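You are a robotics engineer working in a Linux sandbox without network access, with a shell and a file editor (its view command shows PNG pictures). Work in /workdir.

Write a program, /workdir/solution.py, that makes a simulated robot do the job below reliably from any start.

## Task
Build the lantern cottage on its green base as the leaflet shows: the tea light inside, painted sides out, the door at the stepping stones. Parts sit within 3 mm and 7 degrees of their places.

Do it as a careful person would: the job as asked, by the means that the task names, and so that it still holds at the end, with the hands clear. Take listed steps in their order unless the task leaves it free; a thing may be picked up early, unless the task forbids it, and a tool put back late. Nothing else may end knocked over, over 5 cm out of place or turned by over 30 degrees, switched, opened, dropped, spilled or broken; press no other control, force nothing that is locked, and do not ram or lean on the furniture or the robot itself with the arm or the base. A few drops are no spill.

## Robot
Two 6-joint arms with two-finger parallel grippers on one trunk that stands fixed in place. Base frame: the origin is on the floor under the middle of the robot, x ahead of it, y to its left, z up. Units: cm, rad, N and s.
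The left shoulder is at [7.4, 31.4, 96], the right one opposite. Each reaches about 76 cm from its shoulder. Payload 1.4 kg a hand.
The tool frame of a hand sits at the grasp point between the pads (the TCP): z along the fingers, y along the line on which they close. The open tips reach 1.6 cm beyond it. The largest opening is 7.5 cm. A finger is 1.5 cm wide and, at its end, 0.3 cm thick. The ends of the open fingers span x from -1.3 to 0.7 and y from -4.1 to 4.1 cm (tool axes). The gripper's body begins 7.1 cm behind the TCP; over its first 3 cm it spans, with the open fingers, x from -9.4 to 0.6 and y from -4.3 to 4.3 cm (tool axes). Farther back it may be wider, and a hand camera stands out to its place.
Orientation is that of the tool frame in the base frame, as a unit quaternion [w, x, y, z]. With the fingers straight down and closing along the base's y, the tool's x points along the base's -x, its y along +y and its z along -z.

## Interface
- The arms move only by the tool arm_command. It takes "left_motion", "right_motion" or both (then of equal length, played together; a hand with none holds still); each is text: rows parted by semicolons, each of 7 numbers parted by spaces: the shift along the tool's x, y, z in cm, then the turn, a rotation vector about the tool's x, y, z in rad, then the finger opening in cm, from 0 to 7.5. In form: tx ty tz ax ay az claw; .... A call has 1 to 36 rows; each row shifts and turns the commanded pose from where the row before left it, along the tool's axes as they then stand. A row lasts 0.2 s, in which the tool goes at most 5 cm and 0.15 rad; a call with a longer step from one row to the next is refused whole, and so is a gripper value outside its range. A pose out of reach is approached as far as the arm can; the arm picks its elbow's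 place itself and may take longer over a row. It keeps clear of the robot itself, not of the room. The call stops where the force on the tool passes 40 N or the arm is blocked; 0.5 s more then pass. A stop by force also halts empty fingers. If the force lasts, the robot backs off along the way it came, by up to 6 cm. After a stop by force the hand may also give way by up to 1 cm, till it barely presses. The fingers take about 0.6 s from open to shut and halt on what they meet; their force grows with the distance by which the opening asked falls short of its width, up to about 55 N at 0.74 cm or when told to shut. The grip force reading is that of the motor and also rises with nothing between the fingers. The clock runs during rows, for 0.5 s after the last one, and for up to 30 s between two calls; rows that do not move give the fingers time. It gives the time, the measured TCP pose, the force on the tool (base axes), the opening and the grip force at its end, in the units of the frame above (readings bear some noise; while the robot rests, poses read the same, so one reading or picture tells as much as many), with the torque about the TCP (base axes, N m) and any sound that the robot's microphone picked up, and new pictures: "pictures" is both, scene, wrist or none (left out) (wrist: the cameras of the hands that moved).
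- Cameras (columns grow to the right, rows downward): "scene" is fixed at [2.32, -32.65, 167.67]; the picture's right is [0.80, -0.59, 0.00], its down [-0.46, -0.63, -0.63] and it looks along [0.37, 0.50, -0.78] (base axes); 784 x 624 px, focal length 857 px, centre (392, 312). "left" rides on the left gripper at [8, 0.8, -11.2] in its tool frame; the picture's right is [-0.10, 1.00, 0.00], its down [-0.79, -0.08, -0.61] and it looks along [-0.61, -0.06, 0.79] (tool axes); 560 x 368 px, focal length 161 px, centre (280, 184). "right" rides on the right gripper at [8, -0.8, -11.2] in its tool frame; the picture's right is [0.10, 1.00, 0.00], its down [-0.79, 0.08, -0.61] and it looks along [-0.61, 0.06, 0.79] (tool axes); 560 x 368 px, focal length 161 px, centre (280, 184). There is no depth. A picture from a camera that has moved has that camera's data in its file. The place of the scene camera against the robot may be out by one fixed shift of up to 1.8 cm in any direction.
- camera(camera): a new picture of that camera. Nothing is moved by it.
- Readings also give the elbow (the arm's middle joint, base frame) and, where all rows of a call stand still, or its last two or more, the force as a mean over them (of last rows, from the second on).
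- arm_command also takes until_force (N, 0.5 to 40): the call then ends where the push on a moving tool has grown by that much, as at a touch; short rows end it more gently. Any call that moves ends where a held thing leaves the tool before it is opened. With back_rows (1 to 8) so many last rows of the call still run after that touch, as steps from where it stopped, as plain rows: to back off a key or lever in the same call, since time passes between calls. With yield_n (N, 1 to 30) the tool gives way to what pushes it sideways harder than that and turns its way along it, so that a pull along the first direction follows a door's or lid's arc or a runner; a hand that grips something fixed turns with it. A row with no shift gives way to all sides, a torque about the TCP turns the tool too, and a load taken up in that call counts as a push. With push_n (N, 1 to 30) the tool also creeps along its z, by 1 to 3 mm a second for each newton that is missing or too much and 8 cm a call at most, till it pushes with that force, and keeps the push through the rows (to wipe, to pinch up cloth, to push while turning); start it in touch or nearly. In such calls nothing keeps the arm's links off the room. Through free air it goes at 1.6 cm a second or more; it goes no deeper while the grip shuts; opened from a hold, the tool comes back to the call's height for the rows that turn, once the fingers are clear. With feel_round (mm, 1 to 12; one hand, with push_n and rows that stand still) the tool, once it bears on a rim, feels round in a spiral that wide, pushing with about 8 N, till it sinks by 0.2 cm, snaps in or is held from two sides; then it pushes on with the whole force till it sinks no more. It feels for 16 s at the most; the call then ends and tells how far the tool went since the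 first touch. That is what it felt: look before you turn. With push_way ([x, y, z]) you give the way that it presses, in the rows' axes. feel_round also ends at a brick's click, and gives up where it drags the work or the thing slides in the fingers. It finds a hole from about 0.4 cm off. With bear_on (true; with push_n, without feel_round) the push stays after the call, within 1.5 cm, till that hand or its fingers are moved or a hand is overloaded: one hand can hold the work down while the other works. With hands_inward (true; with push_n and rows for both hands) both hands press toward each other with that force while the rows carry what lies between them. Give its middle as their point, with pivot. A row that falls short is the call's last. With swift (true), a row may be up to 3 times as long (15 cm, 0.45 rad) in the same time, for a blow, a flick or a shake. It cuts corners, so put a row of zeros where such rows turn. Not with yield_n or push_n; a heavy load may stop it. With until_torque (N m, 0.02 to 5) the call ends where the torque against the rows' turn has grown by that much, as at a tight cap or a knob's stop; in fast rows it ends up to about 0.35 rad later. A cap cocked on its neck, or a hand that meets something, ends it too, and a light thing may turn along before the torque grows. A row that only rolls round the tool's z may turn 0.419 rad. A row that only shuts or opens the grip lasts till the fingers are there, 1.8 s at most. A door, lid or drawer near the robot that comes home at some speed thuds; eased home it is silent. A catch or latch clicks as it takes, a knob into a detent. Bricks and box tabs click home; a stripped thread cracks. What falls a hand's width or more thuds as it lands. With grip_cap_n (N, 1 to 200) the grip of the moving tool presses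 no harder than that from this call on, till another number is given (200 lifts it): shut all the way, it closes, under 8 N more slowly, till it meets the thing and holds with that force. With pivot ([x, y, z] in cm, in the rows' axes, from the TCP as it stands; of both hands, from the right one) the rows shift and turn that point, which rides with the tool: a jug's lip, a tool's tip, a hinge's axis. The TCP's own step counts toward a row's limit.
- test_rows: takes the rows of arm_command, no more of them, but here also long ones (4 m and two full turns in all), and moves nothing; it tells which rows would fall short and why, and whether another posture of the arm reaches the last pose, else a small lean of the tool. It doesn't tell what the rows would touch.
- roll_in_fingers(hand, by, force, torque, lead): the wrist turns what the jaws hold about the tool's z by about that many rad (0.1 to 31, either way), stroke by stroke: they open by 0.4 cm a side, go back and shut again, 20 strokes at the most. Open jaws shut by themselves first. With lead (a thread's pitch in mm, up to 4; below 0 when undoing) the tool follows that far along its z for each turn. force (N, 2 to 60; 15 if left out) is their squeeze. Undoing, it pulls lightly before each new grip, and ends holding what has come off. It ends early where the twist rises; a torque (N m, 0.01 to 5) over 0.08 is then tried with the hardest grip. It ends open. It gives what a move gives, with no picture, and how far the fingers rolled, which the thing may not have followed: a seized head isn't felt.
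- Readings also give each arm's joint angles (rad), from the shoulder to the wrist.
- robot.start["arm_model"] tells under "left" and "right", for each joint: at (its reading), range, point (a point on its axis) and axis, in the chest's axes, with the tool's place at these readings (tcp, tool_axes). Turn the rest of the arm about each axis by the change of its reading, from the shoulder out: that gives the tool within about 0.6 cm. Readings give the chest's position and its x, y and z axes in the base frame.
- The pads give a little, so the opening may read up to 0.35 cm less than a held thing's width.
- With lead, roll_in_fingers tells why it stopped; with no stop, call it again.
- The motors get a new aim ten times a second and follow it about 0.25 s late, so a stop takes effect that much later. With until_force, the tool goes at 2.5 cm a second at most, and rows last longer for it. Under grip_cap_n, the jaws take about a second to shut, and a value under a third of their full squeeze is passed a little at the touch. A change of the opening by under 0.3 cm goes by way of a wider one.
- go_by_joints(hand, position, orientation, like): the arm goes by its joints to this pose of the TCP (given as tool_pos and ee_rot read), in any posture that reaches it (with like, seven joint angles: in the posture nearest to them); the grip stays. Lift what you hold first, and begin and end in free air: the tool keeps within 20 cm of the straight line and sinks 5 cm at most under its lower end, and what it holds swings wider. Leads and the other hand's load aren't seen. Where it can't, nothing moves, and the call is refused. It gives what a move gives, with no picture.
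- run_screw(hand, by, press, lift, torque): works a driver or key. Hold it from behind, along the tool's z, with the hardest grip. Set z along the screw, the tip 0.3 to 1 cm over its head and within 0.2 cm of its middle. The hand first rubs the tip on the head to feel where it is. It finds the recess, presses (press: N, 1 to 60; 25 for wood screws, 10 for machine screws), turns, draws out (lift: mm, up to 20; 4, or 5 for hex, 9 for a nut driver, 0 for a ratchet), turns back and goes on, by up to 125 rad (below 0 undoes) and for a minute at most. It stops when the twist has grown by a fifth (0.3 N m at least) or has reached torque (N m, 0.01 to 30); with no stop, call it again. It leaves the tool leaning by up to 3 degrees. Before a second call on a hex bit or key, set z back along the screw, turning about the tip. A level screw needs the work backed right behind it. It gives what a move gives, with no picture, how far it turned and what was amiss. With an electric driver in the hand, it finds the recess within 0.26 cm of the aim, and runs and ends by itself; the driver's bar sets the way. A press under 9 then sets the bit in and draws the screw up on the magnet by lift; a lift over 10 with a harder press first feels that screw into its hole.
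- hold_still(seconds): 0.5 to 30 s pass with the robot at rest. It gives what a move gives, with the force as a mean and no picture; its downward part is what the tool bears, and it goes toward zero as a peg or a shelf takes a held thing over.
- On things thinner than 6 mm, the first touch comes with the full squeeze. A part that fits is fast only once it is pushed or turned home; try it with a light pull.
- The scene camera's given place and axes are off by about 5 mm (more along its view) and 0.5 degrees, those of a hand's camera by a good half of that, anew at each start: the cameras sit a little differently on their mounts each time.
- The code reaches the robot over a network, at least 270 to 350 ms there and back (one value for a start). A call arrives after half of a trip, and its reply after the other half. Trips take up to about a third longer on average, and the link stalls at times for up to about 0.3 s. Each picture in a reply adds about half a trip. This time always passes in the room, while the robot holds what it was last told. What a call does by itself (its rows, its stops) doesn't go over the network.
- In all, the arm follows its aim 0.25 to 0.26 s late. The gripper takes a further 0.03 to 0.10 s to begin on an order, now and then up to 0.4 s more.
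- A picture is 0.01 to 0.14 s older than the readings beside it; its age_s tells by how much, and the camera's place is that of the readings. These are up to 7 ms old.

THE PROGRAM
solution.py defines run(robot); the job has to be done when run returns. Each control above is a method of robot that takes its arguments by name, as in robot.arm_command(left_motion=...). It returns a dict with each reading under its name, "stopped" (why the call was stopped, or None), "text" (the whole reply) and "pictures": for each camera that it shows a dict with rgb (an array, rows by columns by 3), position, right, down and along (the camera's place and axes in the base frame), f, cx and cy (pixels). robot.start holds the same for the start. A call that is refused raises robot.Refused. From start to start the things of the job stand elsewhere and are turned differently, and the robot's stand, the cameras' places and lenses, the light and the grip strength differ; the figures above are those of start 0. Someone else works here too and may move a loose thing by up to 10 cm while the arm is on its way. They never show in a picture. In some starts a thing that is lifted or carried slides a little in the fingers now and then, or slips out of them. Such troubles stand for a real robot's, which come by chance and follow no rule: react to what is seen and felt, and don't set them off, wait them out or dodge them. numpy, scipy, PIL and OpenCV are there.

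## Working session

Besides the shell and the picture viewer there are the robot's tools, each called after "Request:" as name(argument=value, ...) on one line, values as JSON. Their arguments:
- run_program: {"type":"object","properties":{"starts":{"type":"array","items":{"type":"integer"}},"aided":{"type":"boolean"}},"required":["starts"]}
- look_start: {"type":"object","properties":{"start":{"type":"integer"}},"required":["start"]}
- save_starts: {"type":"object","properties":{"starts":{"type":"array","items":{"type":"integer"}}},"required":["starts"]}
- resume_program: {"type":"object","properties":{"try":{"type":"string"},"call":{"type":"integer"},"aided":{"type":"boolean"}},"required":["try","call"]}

Start 0 reads:
time_s: 0.0
left_tool_pos: [21.51, 51.13, 95.91]
left_ee_rot: [-0.002, -0.001, 1.0, 0.008]
left_wrist_force: [-0.8, 1.1, 0.7]
left_moment: [0.01, 0.0, -0.02]
left_gripper_width: 7.5
left_grasp_force: 0.1
left_joint angles: [-0.806, 0.066, 0.0, 1.841, 1.225, 1.583, -0.805]
left_elbow: [8.6, 32.7, 122.31]
right_tool_pos: [29.48, -40.67, 95.29]
right_ee_rot: [-0.003, 0.002, 1.0, -0.004]
right_wrist_force: [0.3, -0.4, 0.5]
right_moment: [-0.01, -0.01, -0.01]
right_gripper_width: 7.5
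right_grasp_force: 0.1
right_joint angles: [-0.36, 0.108, 0.0, 1.82, 1.215, 1.581, -0.358]
right_elbow: [10.52, -31.69, 122.19]
chest position: [0.01, -0.01, 96.01]
chest axes: [[1.0, 0.0, 0.0], [0.0, 1.0, 0.0], [0.0, 0.0, 1.0]]
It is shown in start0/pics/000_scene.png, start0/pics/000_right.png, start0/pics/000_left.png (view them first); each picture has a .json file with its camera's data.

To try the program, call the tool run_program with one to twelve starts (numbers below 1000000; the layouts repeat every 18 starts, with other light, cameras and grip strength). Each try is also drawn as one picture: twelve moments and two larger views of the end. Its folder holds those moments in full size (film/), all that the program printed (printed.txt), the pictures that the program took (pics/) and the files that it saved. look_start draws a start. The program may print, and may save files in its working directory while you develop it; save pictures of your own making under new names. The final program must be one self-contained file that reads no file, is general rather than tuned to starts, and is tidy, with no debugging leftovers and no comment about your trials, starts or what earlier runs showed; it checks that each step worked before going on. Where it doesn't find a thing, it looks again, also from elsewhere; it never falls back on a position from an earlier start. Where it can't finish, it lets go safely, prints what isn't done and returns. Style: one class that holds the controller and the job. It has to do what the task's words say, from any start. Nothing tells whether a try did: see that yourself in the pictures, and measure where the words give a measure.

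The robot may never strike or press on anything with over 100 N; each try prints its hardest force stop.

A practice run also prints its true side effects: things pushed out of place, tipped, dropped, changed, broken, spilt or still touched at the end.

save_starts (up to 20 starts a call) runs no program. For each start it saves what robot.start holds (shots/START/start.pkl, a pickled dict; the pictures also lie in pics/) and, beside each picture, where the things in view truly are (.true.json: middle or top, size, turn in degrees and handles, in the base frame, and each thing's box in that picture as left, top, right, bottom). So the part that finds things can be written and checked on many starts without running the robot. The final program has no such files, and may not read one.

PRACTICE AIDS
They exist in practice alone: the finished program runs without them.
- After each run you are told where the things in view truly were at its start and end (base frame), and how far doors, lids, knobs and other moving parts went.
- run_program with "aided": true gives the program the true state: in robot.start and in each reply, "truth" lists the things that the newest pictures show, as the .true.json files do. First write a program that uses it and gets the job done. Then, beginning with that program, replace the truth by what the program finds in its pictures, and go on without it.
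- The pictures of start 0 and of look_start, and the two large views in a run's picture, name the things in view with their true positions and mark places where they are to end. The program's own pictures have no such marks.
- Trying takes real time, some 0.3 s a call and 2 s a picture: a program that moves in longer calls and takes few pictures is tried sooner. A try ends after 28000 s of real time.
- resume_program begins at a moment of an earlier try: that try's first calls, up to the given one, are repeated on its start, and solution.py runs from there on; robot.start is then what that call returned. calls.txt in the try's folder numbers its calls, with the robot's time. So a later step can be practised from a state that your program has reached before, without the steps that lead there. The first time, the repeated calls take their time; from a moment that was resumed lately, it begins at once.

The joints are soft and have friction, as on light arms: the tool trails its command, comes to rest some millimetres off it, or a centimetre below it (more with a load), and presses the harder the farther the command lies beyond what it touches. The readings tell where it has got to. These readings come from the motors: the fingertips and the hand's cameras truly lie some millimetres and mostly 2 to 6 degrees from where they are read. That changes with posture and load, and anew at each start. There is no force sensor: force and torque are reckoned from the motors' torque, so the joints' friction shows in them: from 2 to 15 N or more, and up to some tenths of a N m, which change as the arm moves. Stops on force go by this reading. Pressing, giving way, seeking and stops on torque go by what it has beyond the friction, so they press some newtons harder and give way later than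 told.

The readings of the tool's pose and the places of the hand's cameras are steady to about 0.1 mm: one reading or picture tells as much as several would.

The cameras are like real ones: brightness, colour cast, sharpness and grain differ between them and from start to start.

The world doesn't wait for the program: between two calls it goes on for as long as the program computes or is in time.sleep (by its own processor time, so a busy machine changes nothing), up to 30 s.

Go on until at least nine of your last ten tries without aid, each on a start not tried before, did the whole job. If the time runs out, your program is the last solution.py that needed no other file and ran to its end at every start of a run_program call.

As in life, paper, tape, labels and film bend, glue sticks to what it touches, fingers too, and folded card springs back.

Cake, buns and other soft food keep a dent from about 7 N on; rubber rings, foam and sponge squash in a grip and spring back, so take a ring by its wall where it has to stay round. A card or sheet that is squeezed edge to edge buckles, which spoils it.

```bash
cd /workdir; ls -laR . | head -50; cat start0/pics/*.json; nproc; free -g; python3 -V; pip list 2>/dev/null
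```

```text
.:
total 16
drwxr-xr-x  4 agent agent 4096 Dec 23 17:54 .
drwxr-xr-x 22 root  root  4096 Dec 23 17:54 ..
drwxr-xr-x  2 agent agent 4096 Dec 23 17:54 pics
drwxr-xr-x  3 agent agent 4096 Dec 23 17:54 start0

./pics:
total 8
drwxr-xr-x 2 agent agent 4096 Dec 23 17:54 .
drwxr-xr-x 4 agent agent 4096 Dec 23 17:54 ..

./start0:
total 12
drwxr-xr-x 3 agent agent 4096 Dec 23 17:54 .
drwxr-xr-x 4 agent agent 4096 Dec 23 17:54 ..
drwxr-xr-x 2 agent agent 4096 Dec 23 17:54 pics

./start0/pics:
total 1248
drwxr-xr-x 2 agent agent   4096 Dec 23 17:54 .
drwxr-xr-x 3 agent agent   4096 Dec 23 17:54 ..
-rw-r--r-- 1 agent agent    194 Jan  1  1970 000_left.json
-rw-r--r-- 1 agent agent 319744 Jan  1  1970 000_left.png
-rw-r--r-- 1 agent agent    198 Jan  1  1970 000_right.json
-rw-r--r-- 1 agent agent 247849 Jan  1  1970 000_right.png
-rw-r--r-- 1 agent agent    195 Jan  1  1970 000_scene.json
-rw-r--r-- 1 agent agent 683865 Jan  1  1970 000_scene.png
{"position": [13.56, 51.76, 107.15], "right": [0.095, 0.9954, 0.0161], "down": [0.789, -0.0852, 0.6085], "along": [0.607, -0.0451, -0.7935], "f": 161.4, "cx": 280.0, "cy": 184.0, "age_s": 0.034}{"position": [21.55, -41.31, 106.49], "right": [-0.0955, 0.9955, -0.0066], "down": [0.7899, 0.0798, 0.6081], "along": [0.6058, 0.0528, -0.7938], "f": 161.4, "cx": 280.0, "cy": 184.0, "age_s": 0.039}{"position": [2.32, -32.65, 167.67], "right": [0.8043, -0.5942, 0.0], "down": [-0.4631, -0.6268, -0.6266], "along": [0.3723, 0.504, -0.7793], "f": 857.2, "cx": 392.0, "cy": 312.0, "age_s": 0.048}2
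               total        used        free      shared  buff/cache   available
Mem:               3           0           3           0           0           3
Swap:              0           0           0
Python 3.13.15
```

View /workdir/start0/pics/000_scene.png

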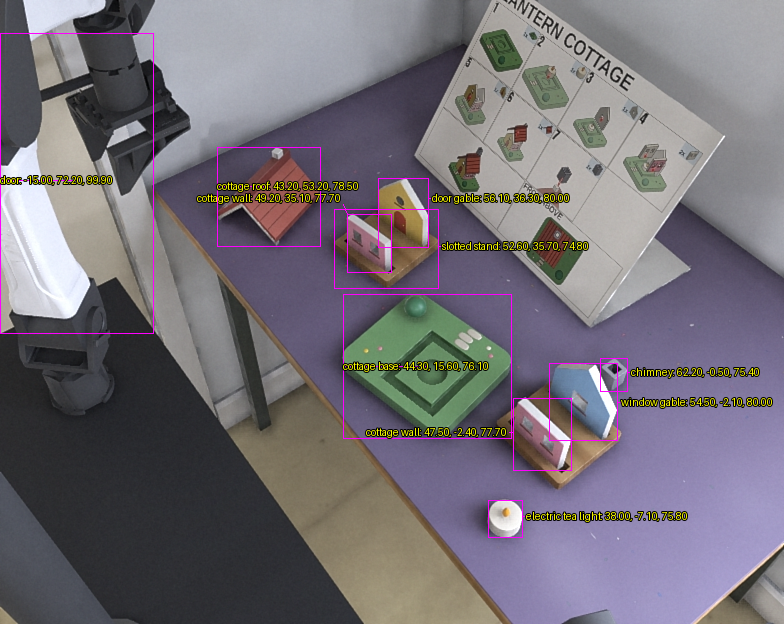

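View /workdir/start0/pics/000_right.png

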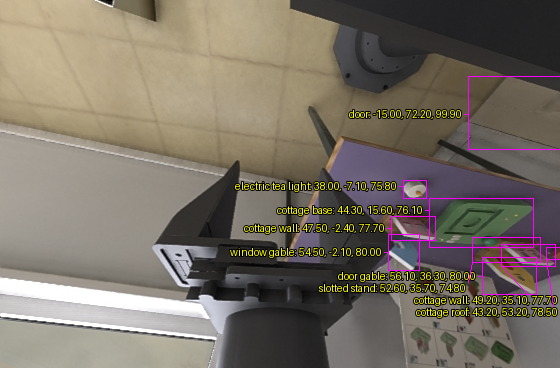

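View /workdir/start0/pics/000_left.png

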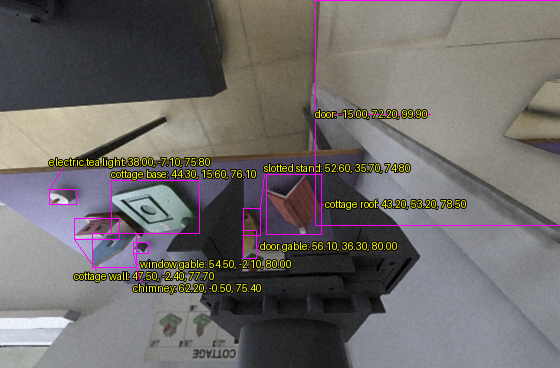

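Request:
save_starts(starts=[0,1,2,3,4,5,6,7,8,9,10,11,12,13,14,15,16,17])

```text
shots/0: start.pkl, pics/000_scene.true.json, pics/000_right.true.json, pics/000_left.true.json
shots/1: start.pkl, pics/000_scene.true.json, pics/000_right.true.json, pics/000_left.true.json
shots/2: start.pkl, pics/000_scene.true.json, pics/000_right.true.json, pics/000_left.true.json
shots/3: start.pkl, pics/000_scene.true.json, pics/000_right.true.json, pics/000_left.true.json
shots/4: start.pkl, pics/000_scene.true.json, pics/000_right.true.json, pics/000_left.true.json
shots/5: start.pkl, pics/000_scene.true.json, pics/000_right.true.json, pics/000_left.true.json
shots/6: start.pkl, pics/000_scene.true.json, pics/000_right.true.json, pics/000_left.true.json
shots/7: start.pkl, pics/000_scene.true.json, pics/000_right.true.json, pics/000_left.true.json
shots/8: start.pkl, pics/000_scene.true.json, pics/000_right.true.json, pics/000_left.true.json
shots/9: start.pkl, pics/000_scene.true.json, pics/000_right.true.json, pics/000_left.true.json
shots/10: start.pkl, pics/000_scene.true.json, pics/000_right.true.json, pics/000_left.true.json
shots/11: start.pkl, pics/000_scene.true.json, pics/000_right.true.json, pics/000_left.true.json
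shots/12: start.pkl, pics/000_scene.true.json, pics/000_right.true.json, pics/000_left.true.json
shots/13: start.pkl, pics/000_scene.true.json, pics/000_right.true.json, pics/000_left.true.json
shots/14: start.pkl, pics/000_scene.true.json, pics/000_right.true.json, pics/000_left.true.json
shots/15: start.pkl, pics/000_scene.true.json, pics/000_right.true.json, pics/000_left.true.json
shots/16: start.pkl, pics/000_scene.true.json, pics/000_right.true.json, pics/000_left.true.json
shots/17: start.pkl, pics/000_scene.true.json, pics/000_right.true.json, pics/000_left.true.json
```

```bash
cd /workdir; ls -R shots | head -40; cat shots/0/pics/*scene.true.json; python3 -c "
import numpy, scipy, cv2, PIL; print(numpy.__version__, scipy.__version__, cv2.__version__, PIL.__version__)"; python3 -c "import matplotlib; print(matplotlib.__version__)"; which gcc g++ cc
```

```text
shots:
0
1
10
11
12
13
14
15
16
17
2
3
4
5
6
7
8
9

shots/0:
pics
start.pkl

shots/0/pics:
000_left.json
000_left.png
000_left.true.json
000_right.json
000_right.png
000_right.true.json
000_scene.json
000_scene.png
000_scene.true.json

shots/1:
pics
start.pkl

shots/1/pics:
{"time_s": 0.0, "things": [{"name": "cottage base", "centre": [44.3, 15.6, 76.1], "size": [17.6, 15.6, 4.3], "yaw": 101.0, "tilt": 0, "foot_top_z": [74.0, 78.3], "box": [343, 294, 511, 438]}, {"name": "door gable", "centre": [56.1, 36.3, 80.0], "size": [8.8, 1.2, 10.6], "yaw": -80.0, "tilt": 0, "foot_top_z": [74.7, 85.3], "box": [378, 178, 428, 247]}, {"name": "cottage wall", "centre": [49.2, 35.1, 77.7], "size": [7.5, 1.2, 6.1], "yaw": -80.0, "tilt": 0, "foot_top_z": [74.7, 80.8], "box": [347, 214, 391, 272]}, {"name": "window gable", "centre": [54.5, -2.1, 80.0], "size": [8.8, 1.2, 10.6], "yaw": -87.0, "tilt": 0, "foot_top_z": [74.7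, 85.3], "box": [549, 363, 617, 440]}, {"name": "cottage wall", "centre": [47.5, -2.4, 77.7], "size": [7.5, 1.2, 6.1], "yaw": -87.0, "tilt": 0, "foot_top_z": [74.7, 80.8], "box": [513, 398, 571, 470]}, {"name": "cottage roof", "centre": [43.2, 53.2, 78.5], "size": [10.8, 11.6, 8.9], "yaw": -67.0, "tilt": 0, "foot_top_z": [74.0, 82.9], "box": [217, 147, 320, 246]}, {"name": "chimney", "centre": [62.2, -0.5, 75.4], "size": [2.3, 2.3, 2.8], "yaw": 0.0, "tilt": 0, "foot_top_z": [74.0, 76.8], "box": [600, 358, 627, 391]}, {"name": "electric tea light", "centre": [38.0, -7.1, 75.8], "size": [3.8, 3.8, 3.7], "yaw": 29.0, "tilt": 0, "foot_top_z": [74.0, 77.7], "box": [488, 500, 522, 537]}, {"name": "slotted stand", "centre": [52.6, 35.7, 74.8], "size": [11.0, 11.0, 1.6], "yaw": -80.0, "tilt": 0, "foot_top_z": [74.0, 75.6], "box": [334, 209, 438, 288]}, {"name": "door", "centre": [-15.0, 72.2, 99.9], "handles": [[12.2, 64.2, 97.8]], "moves": "turns", "axis": [0.0, 0.0, -1.0], "pivot": [-54.2, 69.8, 100.0], "now": 0.0, "shut_open": [0.0, 100.0], "box": [0, 33, 153, 333]}]}2.3.5 1.16.1 4.12.0 12.3.0Traceback (most recent call last):
  File "<string>", line 1, in <module>
    import matplotlib; print(matplotlib.__version__)
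    ^^^^^^^^^^^^^^^^^
ModuleNotFoundError: No module named 'matplotlib'
which: no gcc in (/usr/local/sbin:/usr/local/bin:/usr/sbin:/usr/bin:/sbin:/bin)
which: no g++ in (/usr/local/sbin:/usr/local/bin:/usr/sbin:/usr/bin:/sbin:/bin)
which: no cc in (/usr/local/sbin:/usr/local/bin:/usr/sbin:/usr/bin:/sbin:/bin)
```

```bash
cd /workdir; mkdir -p tmp; python3 -c "
import pickle, json, numpy as np
from PIL import Image
d=pickle.load(open('shots/0/start.pkl','rb'))
for k,v in d.items():
    if k=='pictures':
        for c,p in v.items(): print(c,{a:(b if a!='rgb' else b.shape) for a,b in p.items()})
    else: print(k,':',v)
for g in range(3):
    W=Image.new('RGB',(784*3,624*2))
    for i in range(6):
        s=g*6+i
        d=pickle.load(open(f'shots/{s}/start.pkl','rb'))
        W.paste(Image.fromarray(d['pictures']['scene']['rgb']),(784*(i%3),624*(i//3)))
    W.save(f'tmp/m{g}.png')
for s in range(18):
    print('---',s)
    d=pickle.load(open(f'shots/{s}/start.pkl','rb'))
    p=d['pictures']['scene']; print(p['position'],p['along'],p['f'],d['chest position'] if 'chest position' in d else '')
    seen={}
    for c in ['scene','left','right']:
        for t in json.load(open(f'shots/{s}/pics/000_{c}.true.json'))['things']:
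            k=(t['name'],tuple(t['centre']))
            if k not in seen:
                seen[k]=1; print(c,t['name'],t['centre'],t.get('size'),t.get('yaw'),t.get('foot_top_z'))
"
```

```text
stopped : None
text : time_s: 0.0
left_tool_pos: [21.51, 51.13, 95.91]
left_ee_rot: [-0.002, -0.001, 1.0, 0.008]
left_wrist_force: [-0.8, 1.1, 0.7]
left_moment: [0.01, 0.0, -0.02]
left_gripper_width: 7.5
left_grasp_force: 0.1
left_joint angles: [-0.806, 0.066, 0.0, 1.841, 1.225, 1.583, -0.805]
left_elbow: [8.6, 32.7, 122.31]
right_tool_pos: [29.48, -40.67, 95.29]
right_ee_rot: [-0.003, 0.002, 1.0, -0.004]
right_wrist_force: [0.3, -0.4, 0.5]
right_moment: [-0.01, -0.01, -0.01]
right_gripper_width: 7.5
right_grasp_force: 0.1
right_joint angles: [-0.36, 0.108, 0.0, 1.82, 1.215, 1.581, -0.358]
right_elbow: [10.52, -31.69, 122.19]
chest position: [0.01, -0.01, 96.01]
chest axes: [[1.0, 0.0, 0.0], [0.0, 1.0, 0.0], [0.0, 0.0, 1.0]]
time_s : 0.0
left_tool_pos : [21.51, 51.13, 95.91]
left_ee_rot : [-0.002, -0.001, 1.0, 0.008]
left_wrist_force : [-0.8, 1.1, 0.7]
left_moment : [0.01, 0.0, -0.02]
left_gripper_width : 7.5
left_grasp_force : 0.1
left_joint angles : [-0.806, 0.066, 0.0, 1.841, 1.225, 1.583, -0.805]
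left_elbow : [8.6, 32.7, 122.31]
right_tool_pos : [29.48, -40.67, 95.29]
right_ee_rot : [-0.003, 0.002, 1.0, -0.004]
right_wrist_force : [0.3, -0.4, 0.5]
right_moment : [-0.01, -0.01, -0.01]
right_gripper_width : 7.5
right_grasp_force : 0.1
right_joint angles : [-0.36, 0.108, 0.0, 1.82, 1.215, 1.581, -0.358]
right_elbow : [10.52, -31.69, 122.19]
chest position : [0.01, -0.01, 96.01]
chest axes : [[1.0, 0.0, 0.0], [0.0, 1.0, 0.0], [0.0, 0.0, 1.0]]
scene {'position': array([  2.32, -32.65, 167.67]), 'right': array([ 0.8043, -0.5942,  0.    ]), 'down': array([-0.4631, -0.6268, -0.6266]), 'along': array([ 0.3723,  0.504 , -0.7793]), 'f': 857.2, 'cx': 392.0, 'cy': 312.0, 'age_s': 0.048, 'rgb': (624, 784, 3)}
right {'position': array([ 21.55, -41.31, 106.49]), 'right': array([-0.0955,  0.9955, -0.0066]), 'down': array([0.7899, 0.0798, 0.6081]), 'along': array([ 0.6058,  0.0528, -0.7938]), 'f': 161.4, 'cx': 280.0, 'cy': 184.0, 'age_s': 0.039, 'rgb': (368, 560, 3)}
left {'position': array([ 13.56,  51.76, 107.15]), 'right': array([0.095 , 0.9954, 0.0161]), 'down': array([ 0.789 , -0.0852,  0.6085]), 'along': array([ 0.607 , -0.0451, -0.7935]), 'f': 161.4, 'cx': 280.0, 'cy': 184.0, 'age_s': 0.034, 'rgb': (368, 560, 3)}
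arm_model : {'left': {'at': [-0.80669, 0.06562, 0.0, 1.84202, 1.22574, 1.58371, -0.80512], 'range': [[-2.58309, 3.01942], [-1.53589, 2.05949], [0.0, 0.0], [0.03491, 3.05433], [-1.53589, 1.53589], [0.03491, 3.10669], [-2.05949, 2.05949]], 'point': [[6.0, 30.0, -4.09], [7.39, 31.44, 0.0], [7.39, 31.44, 0.0], [8.58, 32.69, 26.34], [25.95, 50.82, 23.91], [28.73, 53.72, 16.54], [25.98, 50.92, 12.98]], 'axis': [[0.0, 0.0, -1.0], [-0.722, 0.6919, 0.0], [0.0, 0.0, 0.0], [-0.722, 0.6919, 0.0], [-0.722, 0.6919, 0.0], [0.6919, 0.722, 0.0083], [0.0036, -0.015, 0.9999]], 'slides': [False, False, False, False, False, False, False], 'tcp': [21.53, 51.11, -0.1], 'tool_axes': [[-1.0, -0.0017, 0.0036], [-0.0017, 0.9999, 0.015], [-0.0036, 0.015, -0.9999]]}, 'right': {'at': [-0.36006, 0.10821, 0.0, 1.81985, 1.21527, 1.58092, -0.35744], 'range': [[-2.58309, 3.01942], [-1.53589, 2.05949], [0.0, 0.0], [0.03491, 3.05433], [-1.53589, 1.53589], [0.03491, 3.10669], [-2.05949, 2.05949]], 'point': [[6.0, -30.0, -4.09], [7.87, -30.7, 0.0], [7.87, -30.7, 0.0], [10.54, -31.71, 26.25], [33.99, -40.54, 23.3], [37.67, -41.92, 15.89], [33.96, -40.56, 12.37]], 'axis': [[0.0, 0.0, 1.0], [0.3524, 0.9359, 0.0], [0.0, 0.0, 0.0], [0.3524, 0.9359, 0.0], [0.3524, 0.9359, 0.0], [-0.9359, 0.3524, 0.0018], [-0.0052, -0.0088, -0.9999]], 'slides': [False, False, False, False, False, False, False], 'tcp': [29.49, -40.67, -0.71], 'tool_axes': [[-1.0, 0.0026, 0.0052], [0.0026, 1.0, -0.0088], [-0.0052, -0.0088, -0.9999]]}}
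--- 0
[  2.32 -32.65 167.67] [ 0.3723  0.504  -0.7793] 857.2 [0.01, -0.01, 96.01]
scene cottage base [44.3, 15.6, 76.1] [17.6, 15.6, 4.3] 101.0 [74.0, 78.3]
scene door gable [56.1, 36.3, 80.0] [8.8, 1.2, 10.6] -80.0 [74.7, 85.3]
scene cottage wall [49.2, 35.1, 77.7] [7.5, 1.2, 6.1] -80.0 [74.7, 80.8]
scene window gable [54.5, -2.1, 80.0] [8.8, 1.2, 10.6] -87.0 [74.7, 85.3]
scene cottage wall [47.5, -2.4, 77.7] [7.5, 1.2, 6.1] -87.0 [74.7, 80.8]
scene cottage roof [43.2, 53.2, 78.5] [10.8, 11.6, 8.9] -67.0 [74.0, 82.9]
scene chimney [62.2, -0.5, 75.4] [2.3, 2.3, 2.8] 0.0 [74.0, 76.8]
scene electric tea light [38.0, -7.1, 75.8] [3.8, 3.8, 3.7] 29.0 [74.0, 77.7]
scene slotted stand [52.6, 35.7, 74.8] [11.0, 11.0, 1.6] -80.0 [74.0, 75.6]
scene door [-15.0, 72.2, 99.9] None None None
--- 1
[ 11.67 -65.74 105.2 ] [ 0.4249  0.8812 -0.2074] 778.2 [-0.0, 0.0, 96.0]
scene cottage base [54.1, 2.1, 76.1] [17.6, 15.6, 4.3] -102.0 [74.0, 78.3]
scene door gable [55.2, 22.0, 80.0] [8.8, 1.2, 10.6] -111.0 [74.7, 85.3]
scene cottage wall [48.7, 24.5, 77.7] [7.5, 1.2, 6.1] -111.0 [74.7, 80.8]
scene window gable [61.8, -19.2, 80.0] [8.8, 1.2, 10.6] -97.0 [74.7, 85.3]
scene cottage wall [54.8, -18.3, 77.7] [7.5, 1.2, 6.1] -97.0 [74.7, 80.8]
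scene cottage roof [50.2, 44.4, 78.5] [10.8, 11.6, 8.9] -68.0 [74.0, 82.9]
scene chimney [40.2, -0.8, 75.4] [2.3, 2.3, 2.8] -42.0 [74.0, 76.8]
scene electric tea light [44.0, -17.3, 75.8] [3.8, 3.8, 3.7] -74.0 [74.0, 77.7]
scene slotted stand [52.0, 23.3, 74.8] [11.0, 11.0, 1.6] -111.0 [74.0, 75.6]
scene slotted stand [58.3, -18.7, 74.8] [11.0, 11.0, 1.6] -97.0 [74.0, 75.6]
--- 2
[  3.93   1.96 217.92] [ 0.2964  0.0171 -0.9549] 828.2 [-0.0, -0.01, 96.0]
scene cottage base [44.1, 12.8, 76.1] [17.6, 15.6, 4.3] 178.0 [74.0, 78.3]
scene door gable [55.6, 32.7, 80.0] [8.8, 1.2, 10.6] -99.0 [74.7, 85.3]
scene cottage wall [48.7, 33.7, 77.7] [7.5, 1.2, 6.1] -99.0 [74.7, 80.8]
scene window gable [56.6, -3.3, 80.0] [8.8, 1.2, 10.6] -90.0 [74.7, 85.3]
scene cottage wall [49.6, -3.2, 77.7] [7.5, 1.2, 6.1] -90.0 [74.7, 80.8]
scene cottage roof [36.6, 51.1, 78.5] [10.8, 11.6, 8.9] -146.0 [74.0, 82.9]
scene chimney [50.5, -17.9, 75.4] [2.3, 2.3, 2.8] -142.0 [74.0, 76.8]
scene electric tea light [40.0, -1.7, 75.8] [3.8, 3.8, 3.7] 161.0 [74.0, 77.7]
scene slotted stand [52.1, 33.2, 74.8] [11.0, 11.0, 1.6] -99.0 [74.0, 75.6]
scene slotted stand [53.1, -3.3, 74.8] [11.0, 11.0, 1.6] -90.0 [74.0, 75.6]
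--- 3
[ 29.94  18.36 176.29] [ 0.1191 -0.2167 -0.9689] 691.5 [-0.01, 0.01, 96.0]
scene cottage base [51.9, -2.6, 76.1] [17.6, 15.6, 4.3] -167.0 [74.0, 78.3]
scene door gable [50.8, 18.2, 80.0] [8.8, 1.2, 10.6] -88.0 [74.7, 85.3]
scene cottage wall [43.8, 18.0, 77.7] [7.5, 1.2, 6.1] -88.0 [74.7, 80.8]
scene window gable [60.1, -22.8, 80.0] [8.8, 1.2, 10.6] -95.0 [74.7, 85.3]
scene cottage wall [53.1, -22.2, 77.7] [7.5, 1.2, 6.1] -95.0 [74.7, 80.8]
scene cottage roof [44.8, 33.0, 78.5] [10.8, 11.6, 8.9] 178.0 [74.0, 82.9]
scene chimney [37.9, -12.0, 75.4] [2.3, 2.3, 2.8] 53.0 [74.0, 76.8]
scene electric tea light [38.9, -24.9, 75.8] [3.8, 3.8, 3.7] 150.0 [74.0, 77.7]
scene slotted stand [47.3, 18.1, 74.8] [11.0, 11.0, 1.6] -88.0 [74.0, 75.6]
scene slotted stand [56.6, -22.5, 74.8] [11.0, 11.0, 1.6] -95.0 [74.0, 75.6]
--- 4
[ 11.53  46.06 168.91] [ 0.4605 -0.4186 -0.7828] 748.2 [0.01, -0.01, 96.0]
scene cottage base [53.7, 8.5, 76.1] [17.6, 15.6, 4.3] -86.0 [74.0, 78.3]
scene door gable [56.7, 25.1, 80.0] [8.8, 1.2, 10.6] -90.0 [74.7, 85.3]
scene cottage wall [49.7, 25.0, 77.7] [7.5, 1.2, 6.1] -90.0 [74.7, 80.8]
scene window gable [54.0, -14.9, 80.0] [8.8, 1.2, 10.6] -127.0 [74.7, 85.3]
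scene cottage wall [48.4, -10.7, 77.7] [7.5, 1.2, 6.1] -127.0 [74.7, 80.8]
scene cottage roof [62.0, 41.9, 78.5] [10.8, 11.6, 8.9] -174.0 [74.0, 82.9]
scene chimney [62.5, -23.9, 75.4] [2.3, 2.3, 2.8] 97.0 [74.0, 76.8]
scene electric tea light [52.3, -30.8, 75.8] [3.8, 3.8, 3.7] 31.0 [74.0, 77.7]
scene door lever [13.9, 62.2, 102.1] None None None
scene slotted stand [53.2, 25.0, 74.8] [11.0, 11.0, 1.6] -90.0 [74.0, 75.6]
scene door [-15.0, 62.2, 99.9] None None None
--- 5
[  3.43  23.98 181.85] [ 0.3659 -0.1655 -0.9158] 610.7 [-0.01, -0.01, 96.01]
scene cottage base [47.2, 13.5, 76.1] [17.6, 15.6, 4.3] 91.0 [74.0, 78.3]
scene door gable [52.0, 35.6, 80.0] [8.8, 1.2, 10.6] -69.0 [74.7, 85.3]
scene cottage wall [45.5, 33.1, 77.7] [7.5, 1.2, 6.1] -69.0 [74.7, 80.8]
scene window gable [59.5, -5.5, 80.0] [8.8, 1.2, 10.6] -109.0 [74.7, 85.3]
scene cottage wall [52.9, -3.2, 77.7] [7.5, 1.2, 6.1] -109.0 [74.7, 80.8]
scene cottage roof [46.0, 54.8, 78.5] [10.8, 11.6, 8.9] -96.0 [74.0, 82.9]
scene chimney [40.7, -21.4, 75.4] [2.3, 2.3, 2.8] -129.0 [74.0, 76.8]
scene electric tea light [44.2, -7.7, 75.8] [3.8, 3.8, 3.7] 155.0 [74.0, 77.7]
scene slotted stand [48.7, 34.3, 74.8] [11.0, 11.0, 1.6] -69.0 [74.0, 75.6]
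scene leaflet [69.7, 27.5, 87.3] [42.0, 19.3, 26.5] -91.0 [74.0, 100.5]
--- 6
[ 30.3  -71.38 150.45] [ 0.1865  0.7494 -0.6353] 857.2 [-0.01, -0.0, 95.99]
scene cottage base [55.7, 7.6, 76.1] [17.6, 15.6, 4.3] -8.0 [74.0, 78.3]
scene door gable [57.3, 26.4, 80.0] [8.8, 1.2, 10.6] -86.0 [74.7, 85.3]
scene cottage wall [50.3, 26.0, 77.7] [7.5, 1.2, 6.1] -86.0 [74.7, 80.8]
scene window gable [59.1, -10.9, 80.0] [8.8, 1.2, 10.6] -87.0 [74.7, 85.3]
scene cottage wall [52.1, -11.2, 77.7] [7.5, 1.2, 6.1] -87.0 [74.7, 80.8]
scene cottage roof [45.9, 45.7, 78.5] [10.8, 11.6, 8.9] -146.0 [74.0, 82.9]
scene chimney [54.6, -21.8, 75.4] [2.3, 2.3, 2.8] -105.0 [74.0, 76.8]
scene electric tea light [38.7, -8.5, 75.8] [3.8, 3.8, 3.7] 24.0 [74.0, 77.7]
scene slotted stand [53.8, 26.2, 74.8] [11.0, 11.0, 1.6] -86.0 [74.0, 75.6]
--- 7
[ -5.58 -96.29 138.32] [ 0.4485  0.7816 -0.4335] 857.2 [0.01, -0.0, 96.02]
scene cottage base [49.2, 4.1, 76.1] [17.6, 15.6, 4.3] 91.0 [74.0, 78.3]
scene door gable [51.7, 23.2, 80.0] [8.8, 1.2, 10.6] -89.0 [74.7, 85.3]
scene cottage wall [44.7, 23.1, 77.7] [7.5, 1.2, 6.1] -89.0 [74.7, 80.8]
scene window gable [54.8, -16.4, 80.0] [8.8, 1.2, 10.6] -100.0 [74.7, 85.3]
scene cottage wall [47.9, -15.2, 77.7] [7.5, 1.2, 6.1] -100.0 [74.7, 80.8]
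scene cottage roof [37.2, 39.8, 78.5] [10.8, 11.6, 8.9] 138.0 [74.0, 82.9]
scene chimney [48.9, -30.6, 75.4] [2.3, 2.3, 2.8] -91.0 [74.0, 76.8]
scene electric tea light [34.4, -9.9, 75.8] [3.8, 3.8, 3.7] -36.0 [74.0, 77.7]
scene slotted stand [51.3, -15.8, 74.8] [11.0, 11.0, 1.6] -100.0 [74.0, 75.6]
scene slotted stand [48.2, 23.1, 74.8] [11.0, 11.0, 1.6] -89.0 [74.0, 75.6]
scene leaflet [71.4, -5.5, 87.3] [42.0, 19.3, 26.5] -84.0 [74.0, 100.5]
--- 8
[ 22.96  26.7  165.9 ] [ 0.2435 -0.2086 -0.9472] 743.9 [0.0, -0.01, 96.0]
scene cottage base [47.6, 10.0, 76.1] [17.6, 15.6, 4.3] -171.0 [74.0, 78.3]
scene door gable [59.8, 31.6, 80.0] [8.8, 1.2, 10.6] -88.0 [74.7, 85.3]
scene cottage wall [52.8, 31.3, 77.7] [7.5, 1.2, 6.1] -88.0 [74.7, 80.8]
scene window gable [53.0, -8.3, 80.0] [8.8, 1.2, 10.6] -96.0 [74.7, 85.3]
scene cottage wall [46.1, -7.6, 77.7] [7.5, 1.2, 6.1] -96.0 [74.7, 80.8]
scene cottage roof [42.3, 36.6, 78.5] [10.8, 11.6, 8.9] 14.0 [74.0, 82.9]
scene chimney [60.6, 5.5, 75.4] [2.3, 2.3, 2.8] 121.0 [74.0, 76.8]
scene electric tea light [36.3, -7.0, 75.8] [3.8, 3.8, 3.7] 100.0 [74.0, 77.7]
scene slotted stand [49.5, -8.0, 74.8] [11.0, 11.0, 1.6] -96.0 [74.0, 75.6]
scene slotted stand [56.3, 31.4, 74.8] [11.0, 11.0, 1.6] -88.0 [74.0, 75.6]
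--- 9
[ -8.71 -71.08 117.23] [ 0.6013  0.7469 -0.2838] 857.2 [0.01, -0.02, 95.98]
scene cottage base [53.0, 2.0, 76.1] [17.6, 15.6, 4.3] -87.0 [74.0, 78.3]
scene door gable [62.2, 26.3, 80.0] [8.8, 1.2, 10.6] -71.0 [74.7, 85.3]
scene cottage wall [55.6, 24.0, 77.7] [7.5, 1.2, 6.1] -71.0 [74.7, 80.8]
scene window gable [55.8, -17.0, 80.0] [8.8, 1.2, 10.6] -79.0 [74.7, 85.3]
scene cottage wall [48.9, -18.3, 77.7] [7.5, 1.2, 6.1] -79.0 [74.7, 80.8]
scene cottage roof [43.0, 28.6, 78.5] [10.8, 11.6, 8.9] 164.0 [74.0, 82.9]
scene chimney [36.5, -7.5, 75.4] [2.3, 2.3, 2.8] 118.0 [74.0, 76.8]
scene electric tea light [64.2, -29.7, 75.8] [3.8, 3.8, 3.7] -64.0 [74.0, 77.7]
scene slotted stand [58.9, 25.2, 74.8] [11.0, 11.0, 1.6] -71.0 [74.0, 75.6]
scene slotted stand [52.3, -17.6, 74.8] [11.0, 11.0, 1.6] -79.0 [74.0, 75.6]
--- 10
[ -7.93 -64.67 135.97] [ 0.5129  0.6591 -0.5501] 857.2 [0.01, -0.0, 96.01]
scene cottage base [45.4, 2.5, 76.1] [17.6, 15.6, 4.3] 100.0 [74.0, 78.3]
scene door gable [55.3, 21.4, 80.0] [8.8, 1.2, 10.6] -83.0 [74.7, 85.3]
scene cottage wall [48.3, 20.6, 77.7] [7.5, 1.2, 6.1] -83.0 [74.7, 80.8]
scene window gable [53.7, -20.4, 80.0] [8.8, 1.2, 10.6] -84.0 [74.7, 85.3]
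scene cottage wall [46.7, -21.1, 77.7] [7.5, 1.2, 6.1] -84.0 [74.7, 80.8]
scene cottage roof [41.9, 37.8, 78.5] [10.8, 11.6, 8.9] -62.0 [74.0, 82.9]
scene chimney [57.5, -10.0, 75.4] [2.3, 2.3, 2.8] 174.0 [74.0, 76.8]
scene electric tea light [37.2, -19.4, 75.8] [3.8, 3.8, 3.7] 150.0 [74.0, 77.7]
scene slotted stand [51.8, 21.0, 74.8] [11.0, 11.0, 1.6] -83.0 [74.0, 75.6]
scene slotted stand [50.2, -20.7, 74.8] [11.0, 11.0, 1.6] -84.0 [74.0, 75.6]
--- 11
[ 16.99  41.04 163.46] [ 0.256  -0.2994 -0.9191] 779.6 [-0.0, 0.0, 96.01]
scene cottage base [48.2, 17.7, 76.1] [17.6, 15.6, 4.3] -85.0 [74.0, 78.3]
scene door gable [53.5, 34.9, 80.0] [8.8, 1.2, 10.6] -102.0 [74.7, 85.3]
scene cottage wall [46.7, 36.4, 77.7] [7.5, 1.2, 6.1] -102.0 [74.7, 80.8]
scene window gable [52.9, -3.1, 80.0] [8.8, 1.2, 10.6] -106.0 [74.7, 85.3]
scene cottage wall [46.2, -1.2, 77.7] [7.5, 1.2, 6.1] -106.0 [74.7, 80.8]
scene cottage roof [32.6, 37.1, 78.5] [10.8, 11.6, 8.9] -15.0 [74.0, 82.9]
scene chimney [36.4, 2.1, 75.4] [2.3, 2.3, 2.8] -142.0 [74.0, 76.8]
scene electric tea light [27.5, 22.4, 75.8] [3.8, 3.8, 3.7] -146.0 [74.0, 77.7]
scene slotted stand [49.5, -2.2, 74.8] [11.0, 11.0, 1.6] -106.0 [74.0, 75.6]
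scene slotted stand [50.1, 35.6, 74.8] [11.0, 11.0, 1.6] -102.0 [74.0, 75.6]
--- 12
[ 23.14  31.43 175.73] [ 0.217  -0.1631 -0.9624] 737.2 [0.01, -0.0, 96.01]
scene cottage base [43.5, 14.9, 76.1] [17.6, 15.6, 4.3] 178.0 [74.0, 78.3]
scene door gable [55.8, 35.4, 80.0] [8.8, 1.2, 10.6] -70.0 [74.7, 85.3]
scene cottage wall [49.2, 33.0, 77.7] [7.5, 1.2, 6.1] -70.0 [74.7, 80.8]
scene window gable [54.0, -11.5, 80.0] [8.8, 1.2, 10.6] -83.0 [74.7, 85.3]
scene cottage wall [47.1, -12.4, 77.7] [7.5, 1.2, 6.1] -83.0 [74.7, 80.8]
scene cottage roof [44.5, 52.9, 78.5] [10.8, 11.6, 8.9] -105.0 [74.0, 82.9]
scene chimney [34.9, 1.3, 75.4] [2.3, 2.3, 2.8] 60.0 [74.0, 76.8]
scene electric tea light [39.1, -8.6, 75.8] [3.8, 3.8, 3.7] 16.0 [74.0, 77.7]
scene door lever [8.9, 67.2, 102.1] None None None
scene slotted stand [50.5, -12.0, 74.8] [11.0, 11.0, 1.6] -83.0 [74.0, 75.6]
scene slotted stand [52.5, 34.2, 74.8] [11.0, 11.0, 1.6] -70.0 [74.0, 75.6]
--- 13
[ 20.9   17.51 181.49] [ 0.1587 -0.138  -0.9776] 727.9 [0.0, -0.01, 95.99]
scene cottage base [53.6, 11.3, 76.1] [17.6, 15.6, 4.3] -87.0 [74.0, 78.3]
scene door gable [56.2, 34.3, 80.0] [8.8, 1.2, 10.6] -97.0 [74.7, 85.3]
scene cottage wall [49.2, 35.1, 77.7] [7.5, 1.2, 6.1] -97.0 [74.7, 80.8]
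scene window gable [59.3, -10.9, 80.0] [8.8, 1.2, 10.6] -91.0 [74.7, 85.3]
scene cottage wall [52.3, -10.8, 77.7] [7.5, 1.2, 6.1] -91.0 [74.7, 80.8]
scene cottage roof [37.9, 45.0, 78.5] [10.8, 11.6, 8.9] -161.0 [74.0, 82.9]
scene chimney [37.4, 3.2, 75.4] [2.3, 2.3, 2.8] -25.0 [74.0, 76.8]
scene electric tea light [41.1, -15.1, 75.8] [3.8, 3.8, 3.7] -125.0 [74.0, 77.7]
scene slotted stand [52.7, 34.7, 74.8] [11.0, 11.0, 1.6] -97.0 [74.0, 75.6]
--- 14
[ 24.8  -38.78 166.39] [ 0.2221  0.4669 -0.8559] 702.9 [-0.01, 0.0, 96.01]
scene cottage base [48.6, 9.4, 76.1] [17.6, 15.6, 4.3] 176.0 [74.0, 78.3]
scene door gable [53.5, 28.4, 80.0] [8.8, 1.2, 10.6] -113.0 [74.7, 85.3]
scene cottage wall [47.1, 31.1, 77.7] [7.5, 1.2, 6.1] -113.0 [74.7, 80.8]
scene window gable [55.9, -10.6, 80.0] [8.8, 1.2, 10.6] -110.0 [74.7, 85.3]
scene cottage wall [49.3, -8.3, 77.7] [7.5, 1.2, 6.1] -110.0 [74.7, 80.8]
scene cottage roof [59.0, 48.4, 78.5] [10.8, 11.6, 8.9] -69.0 [74.0, 82.9]
scene chimney [35.5, -8.8, 75.4] [2.3, 2.3, 2.8] 39.0 [74.0, 76.8]
scene electric tea light [43.9, -24.6, 75.8] [3.8, 3.8, 3.7] 18.0 [74.0, 77.7]
scene door lever [13.9, 62.2, 102.1] None None None
scene slotted stand [52.6, -9.4, 74.8] [11.0, 11.0, 1.6] -110.0 [74.0, 75.6]
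scene slotted stand [50.3, 29.8, 74.8] [11.0, 11.0, 1.6] -113.0 [74.0, 75.6]
scene door [-15.0, 62.2, 99.9] None None None
--- 15
[ 26.65  21.14 165.92] [ 0.1797 -0.3196 -0.9303] 758.6 [0.01, -0.01, 96.0]
scene cottage base [43.6, -5.8, 76.1] [17.6, 15.6, 4.3] 89.0 [74.0, 78.3]
scene door gable [57.1, 10.8, 80.0] [8.8, 1.2, 10.6] -89.0 [74.7, 85.3]
scene cottage wall [50.1, 10.7, 77.7] [7.5, 1.2, 6.1] -89.0 [74.7, 80.8]
scene window gable [56.2, -24.8, 80.0] [8.8, 1.2, 10.6] -91.0 [74.7, 85.3]
scene cottage wall [49.2, -24.6, 77.7] [7.5, 1.2, 6.1] -91.0 [74.7, 80.8]
scene cottage roof [39.2, 17.6, 78.5] [10.8, 11.6, 8.9] -155.0 [74.0, 82.9]
scene chimney [38.0, -19.5, 75.4] [2.3, 2.3, 2.8] 6.0 [74.0, 76.8]
scene electric tea light [31.3, -30.6, 75.8] [3.8, 3.8, 3.7] -68.0 [74.0, 77.7]
scene slotted stand [52.7, -24.7, 74.8] [11.0, 11.0, 1.6] -91.0 [74.0, 75.6]
scene slotted stand [53.6, 10.7, 74.8] [11.0, 11.0, 1.6] -89.0 [74.0, 75.6]
--- 16
[-11.07  15.13 209.83] [ 0.4217 -0.0025 -0.9068] 857.2 [0.01, 0.02, 96.01]
scene cottage base [48.6, 5.3, 76.1] [17.6, 15.6, 4.3] -23.0 [74.0, 78.3]
scene door gable [55.3, 27.0, 80.0] [8.8, 1.2, 10.6] -95.0 [74.7, 85.3]
scene cottage wall [48.4, 27.6, 77.7] [7.5, 1.2, 6.1] -95.0 [74.7, 80.8]
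scene window gable [56.4, -17.2, 80.0] [8.8, 1.2, 10.6] -118.0 [74.7, 85.3]
scene cottage wall [50.2, -13.9, 77.7] [7.5, 1.2, 6.1] -118.0 [74.7, 80.8]
scene cottage roof [38.6, 42.7, 78.5] [10.8, 11.6, 8.9] -36.0 [74.0, 82.9]
scene chimney [40.6, -11.3, 75.4] [2.3, 2.3, 2.8] 26.0 [74.0, 76.8]
scene electric tea light [31.9, -2.6, 75.8] [3.8, 3.8, 3.7] -119.0 [74.0, 77.7]
scene slotted stand [51.8, 27.3, 74.8] [11.0, 11.0, 1.6] -95.0 [74.0, 75.6]
--- 17
[  9.03 -59.15 179.36] [ 0.2769  0.6023 -0.7487] 857.2 [0.01, 0.02, 96.02]
scene cottage base [44.3, 15.1, 76.1] [17.6, 15.6, 4.3] 94.0 [74.0, 78.3]
scene door gable [61.0, 39.9, 80.0] [8.8, 1.2, 10.6] -90.0 [74.7, 85.3]
scene cottage wall [54.0, 40.0, 77.7] [7.5, 1.2, 6.1] -90.0 [74.7, 80.8]
scene window gable [59.4, -4.3, 80.0] [8.8, 1.2, 10.6] -96.0 [74.7, 85.3]
scene cottage wall [52.5, -3.6, 77.7] [7.5, 1.2, 6.1] -96.0 [74.7, 80.8]
scene cottage roof [53.1, 56.5, 78.5] [10.8, 11.6, 8.9] 176.0 [74.0, 82.9]
scene chimney [40.3, -13.8, 75.4] [2.3, 2.3, 2.8] 5.0 [74.0, 76.8]
scene electric tea light [39.6, -3.7, 75.8] [3.8, 3.8, 3.7] 119.0 [74.0, 77.7]
scene door lever [13.9, 72.2, 102.1] None None None
scene slotted stand [56.0, -4.0, 74.8] [11.0, 11.0, 1.6] -96.0 [74.0, 75.6]
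scene slotted stand [57.5, 40.0, 74.8] [11.0, 11.0, 1.6] -90.0 [74.0, 75.6]
scene door [-15.0, 72.2, 99.9] None None None
```

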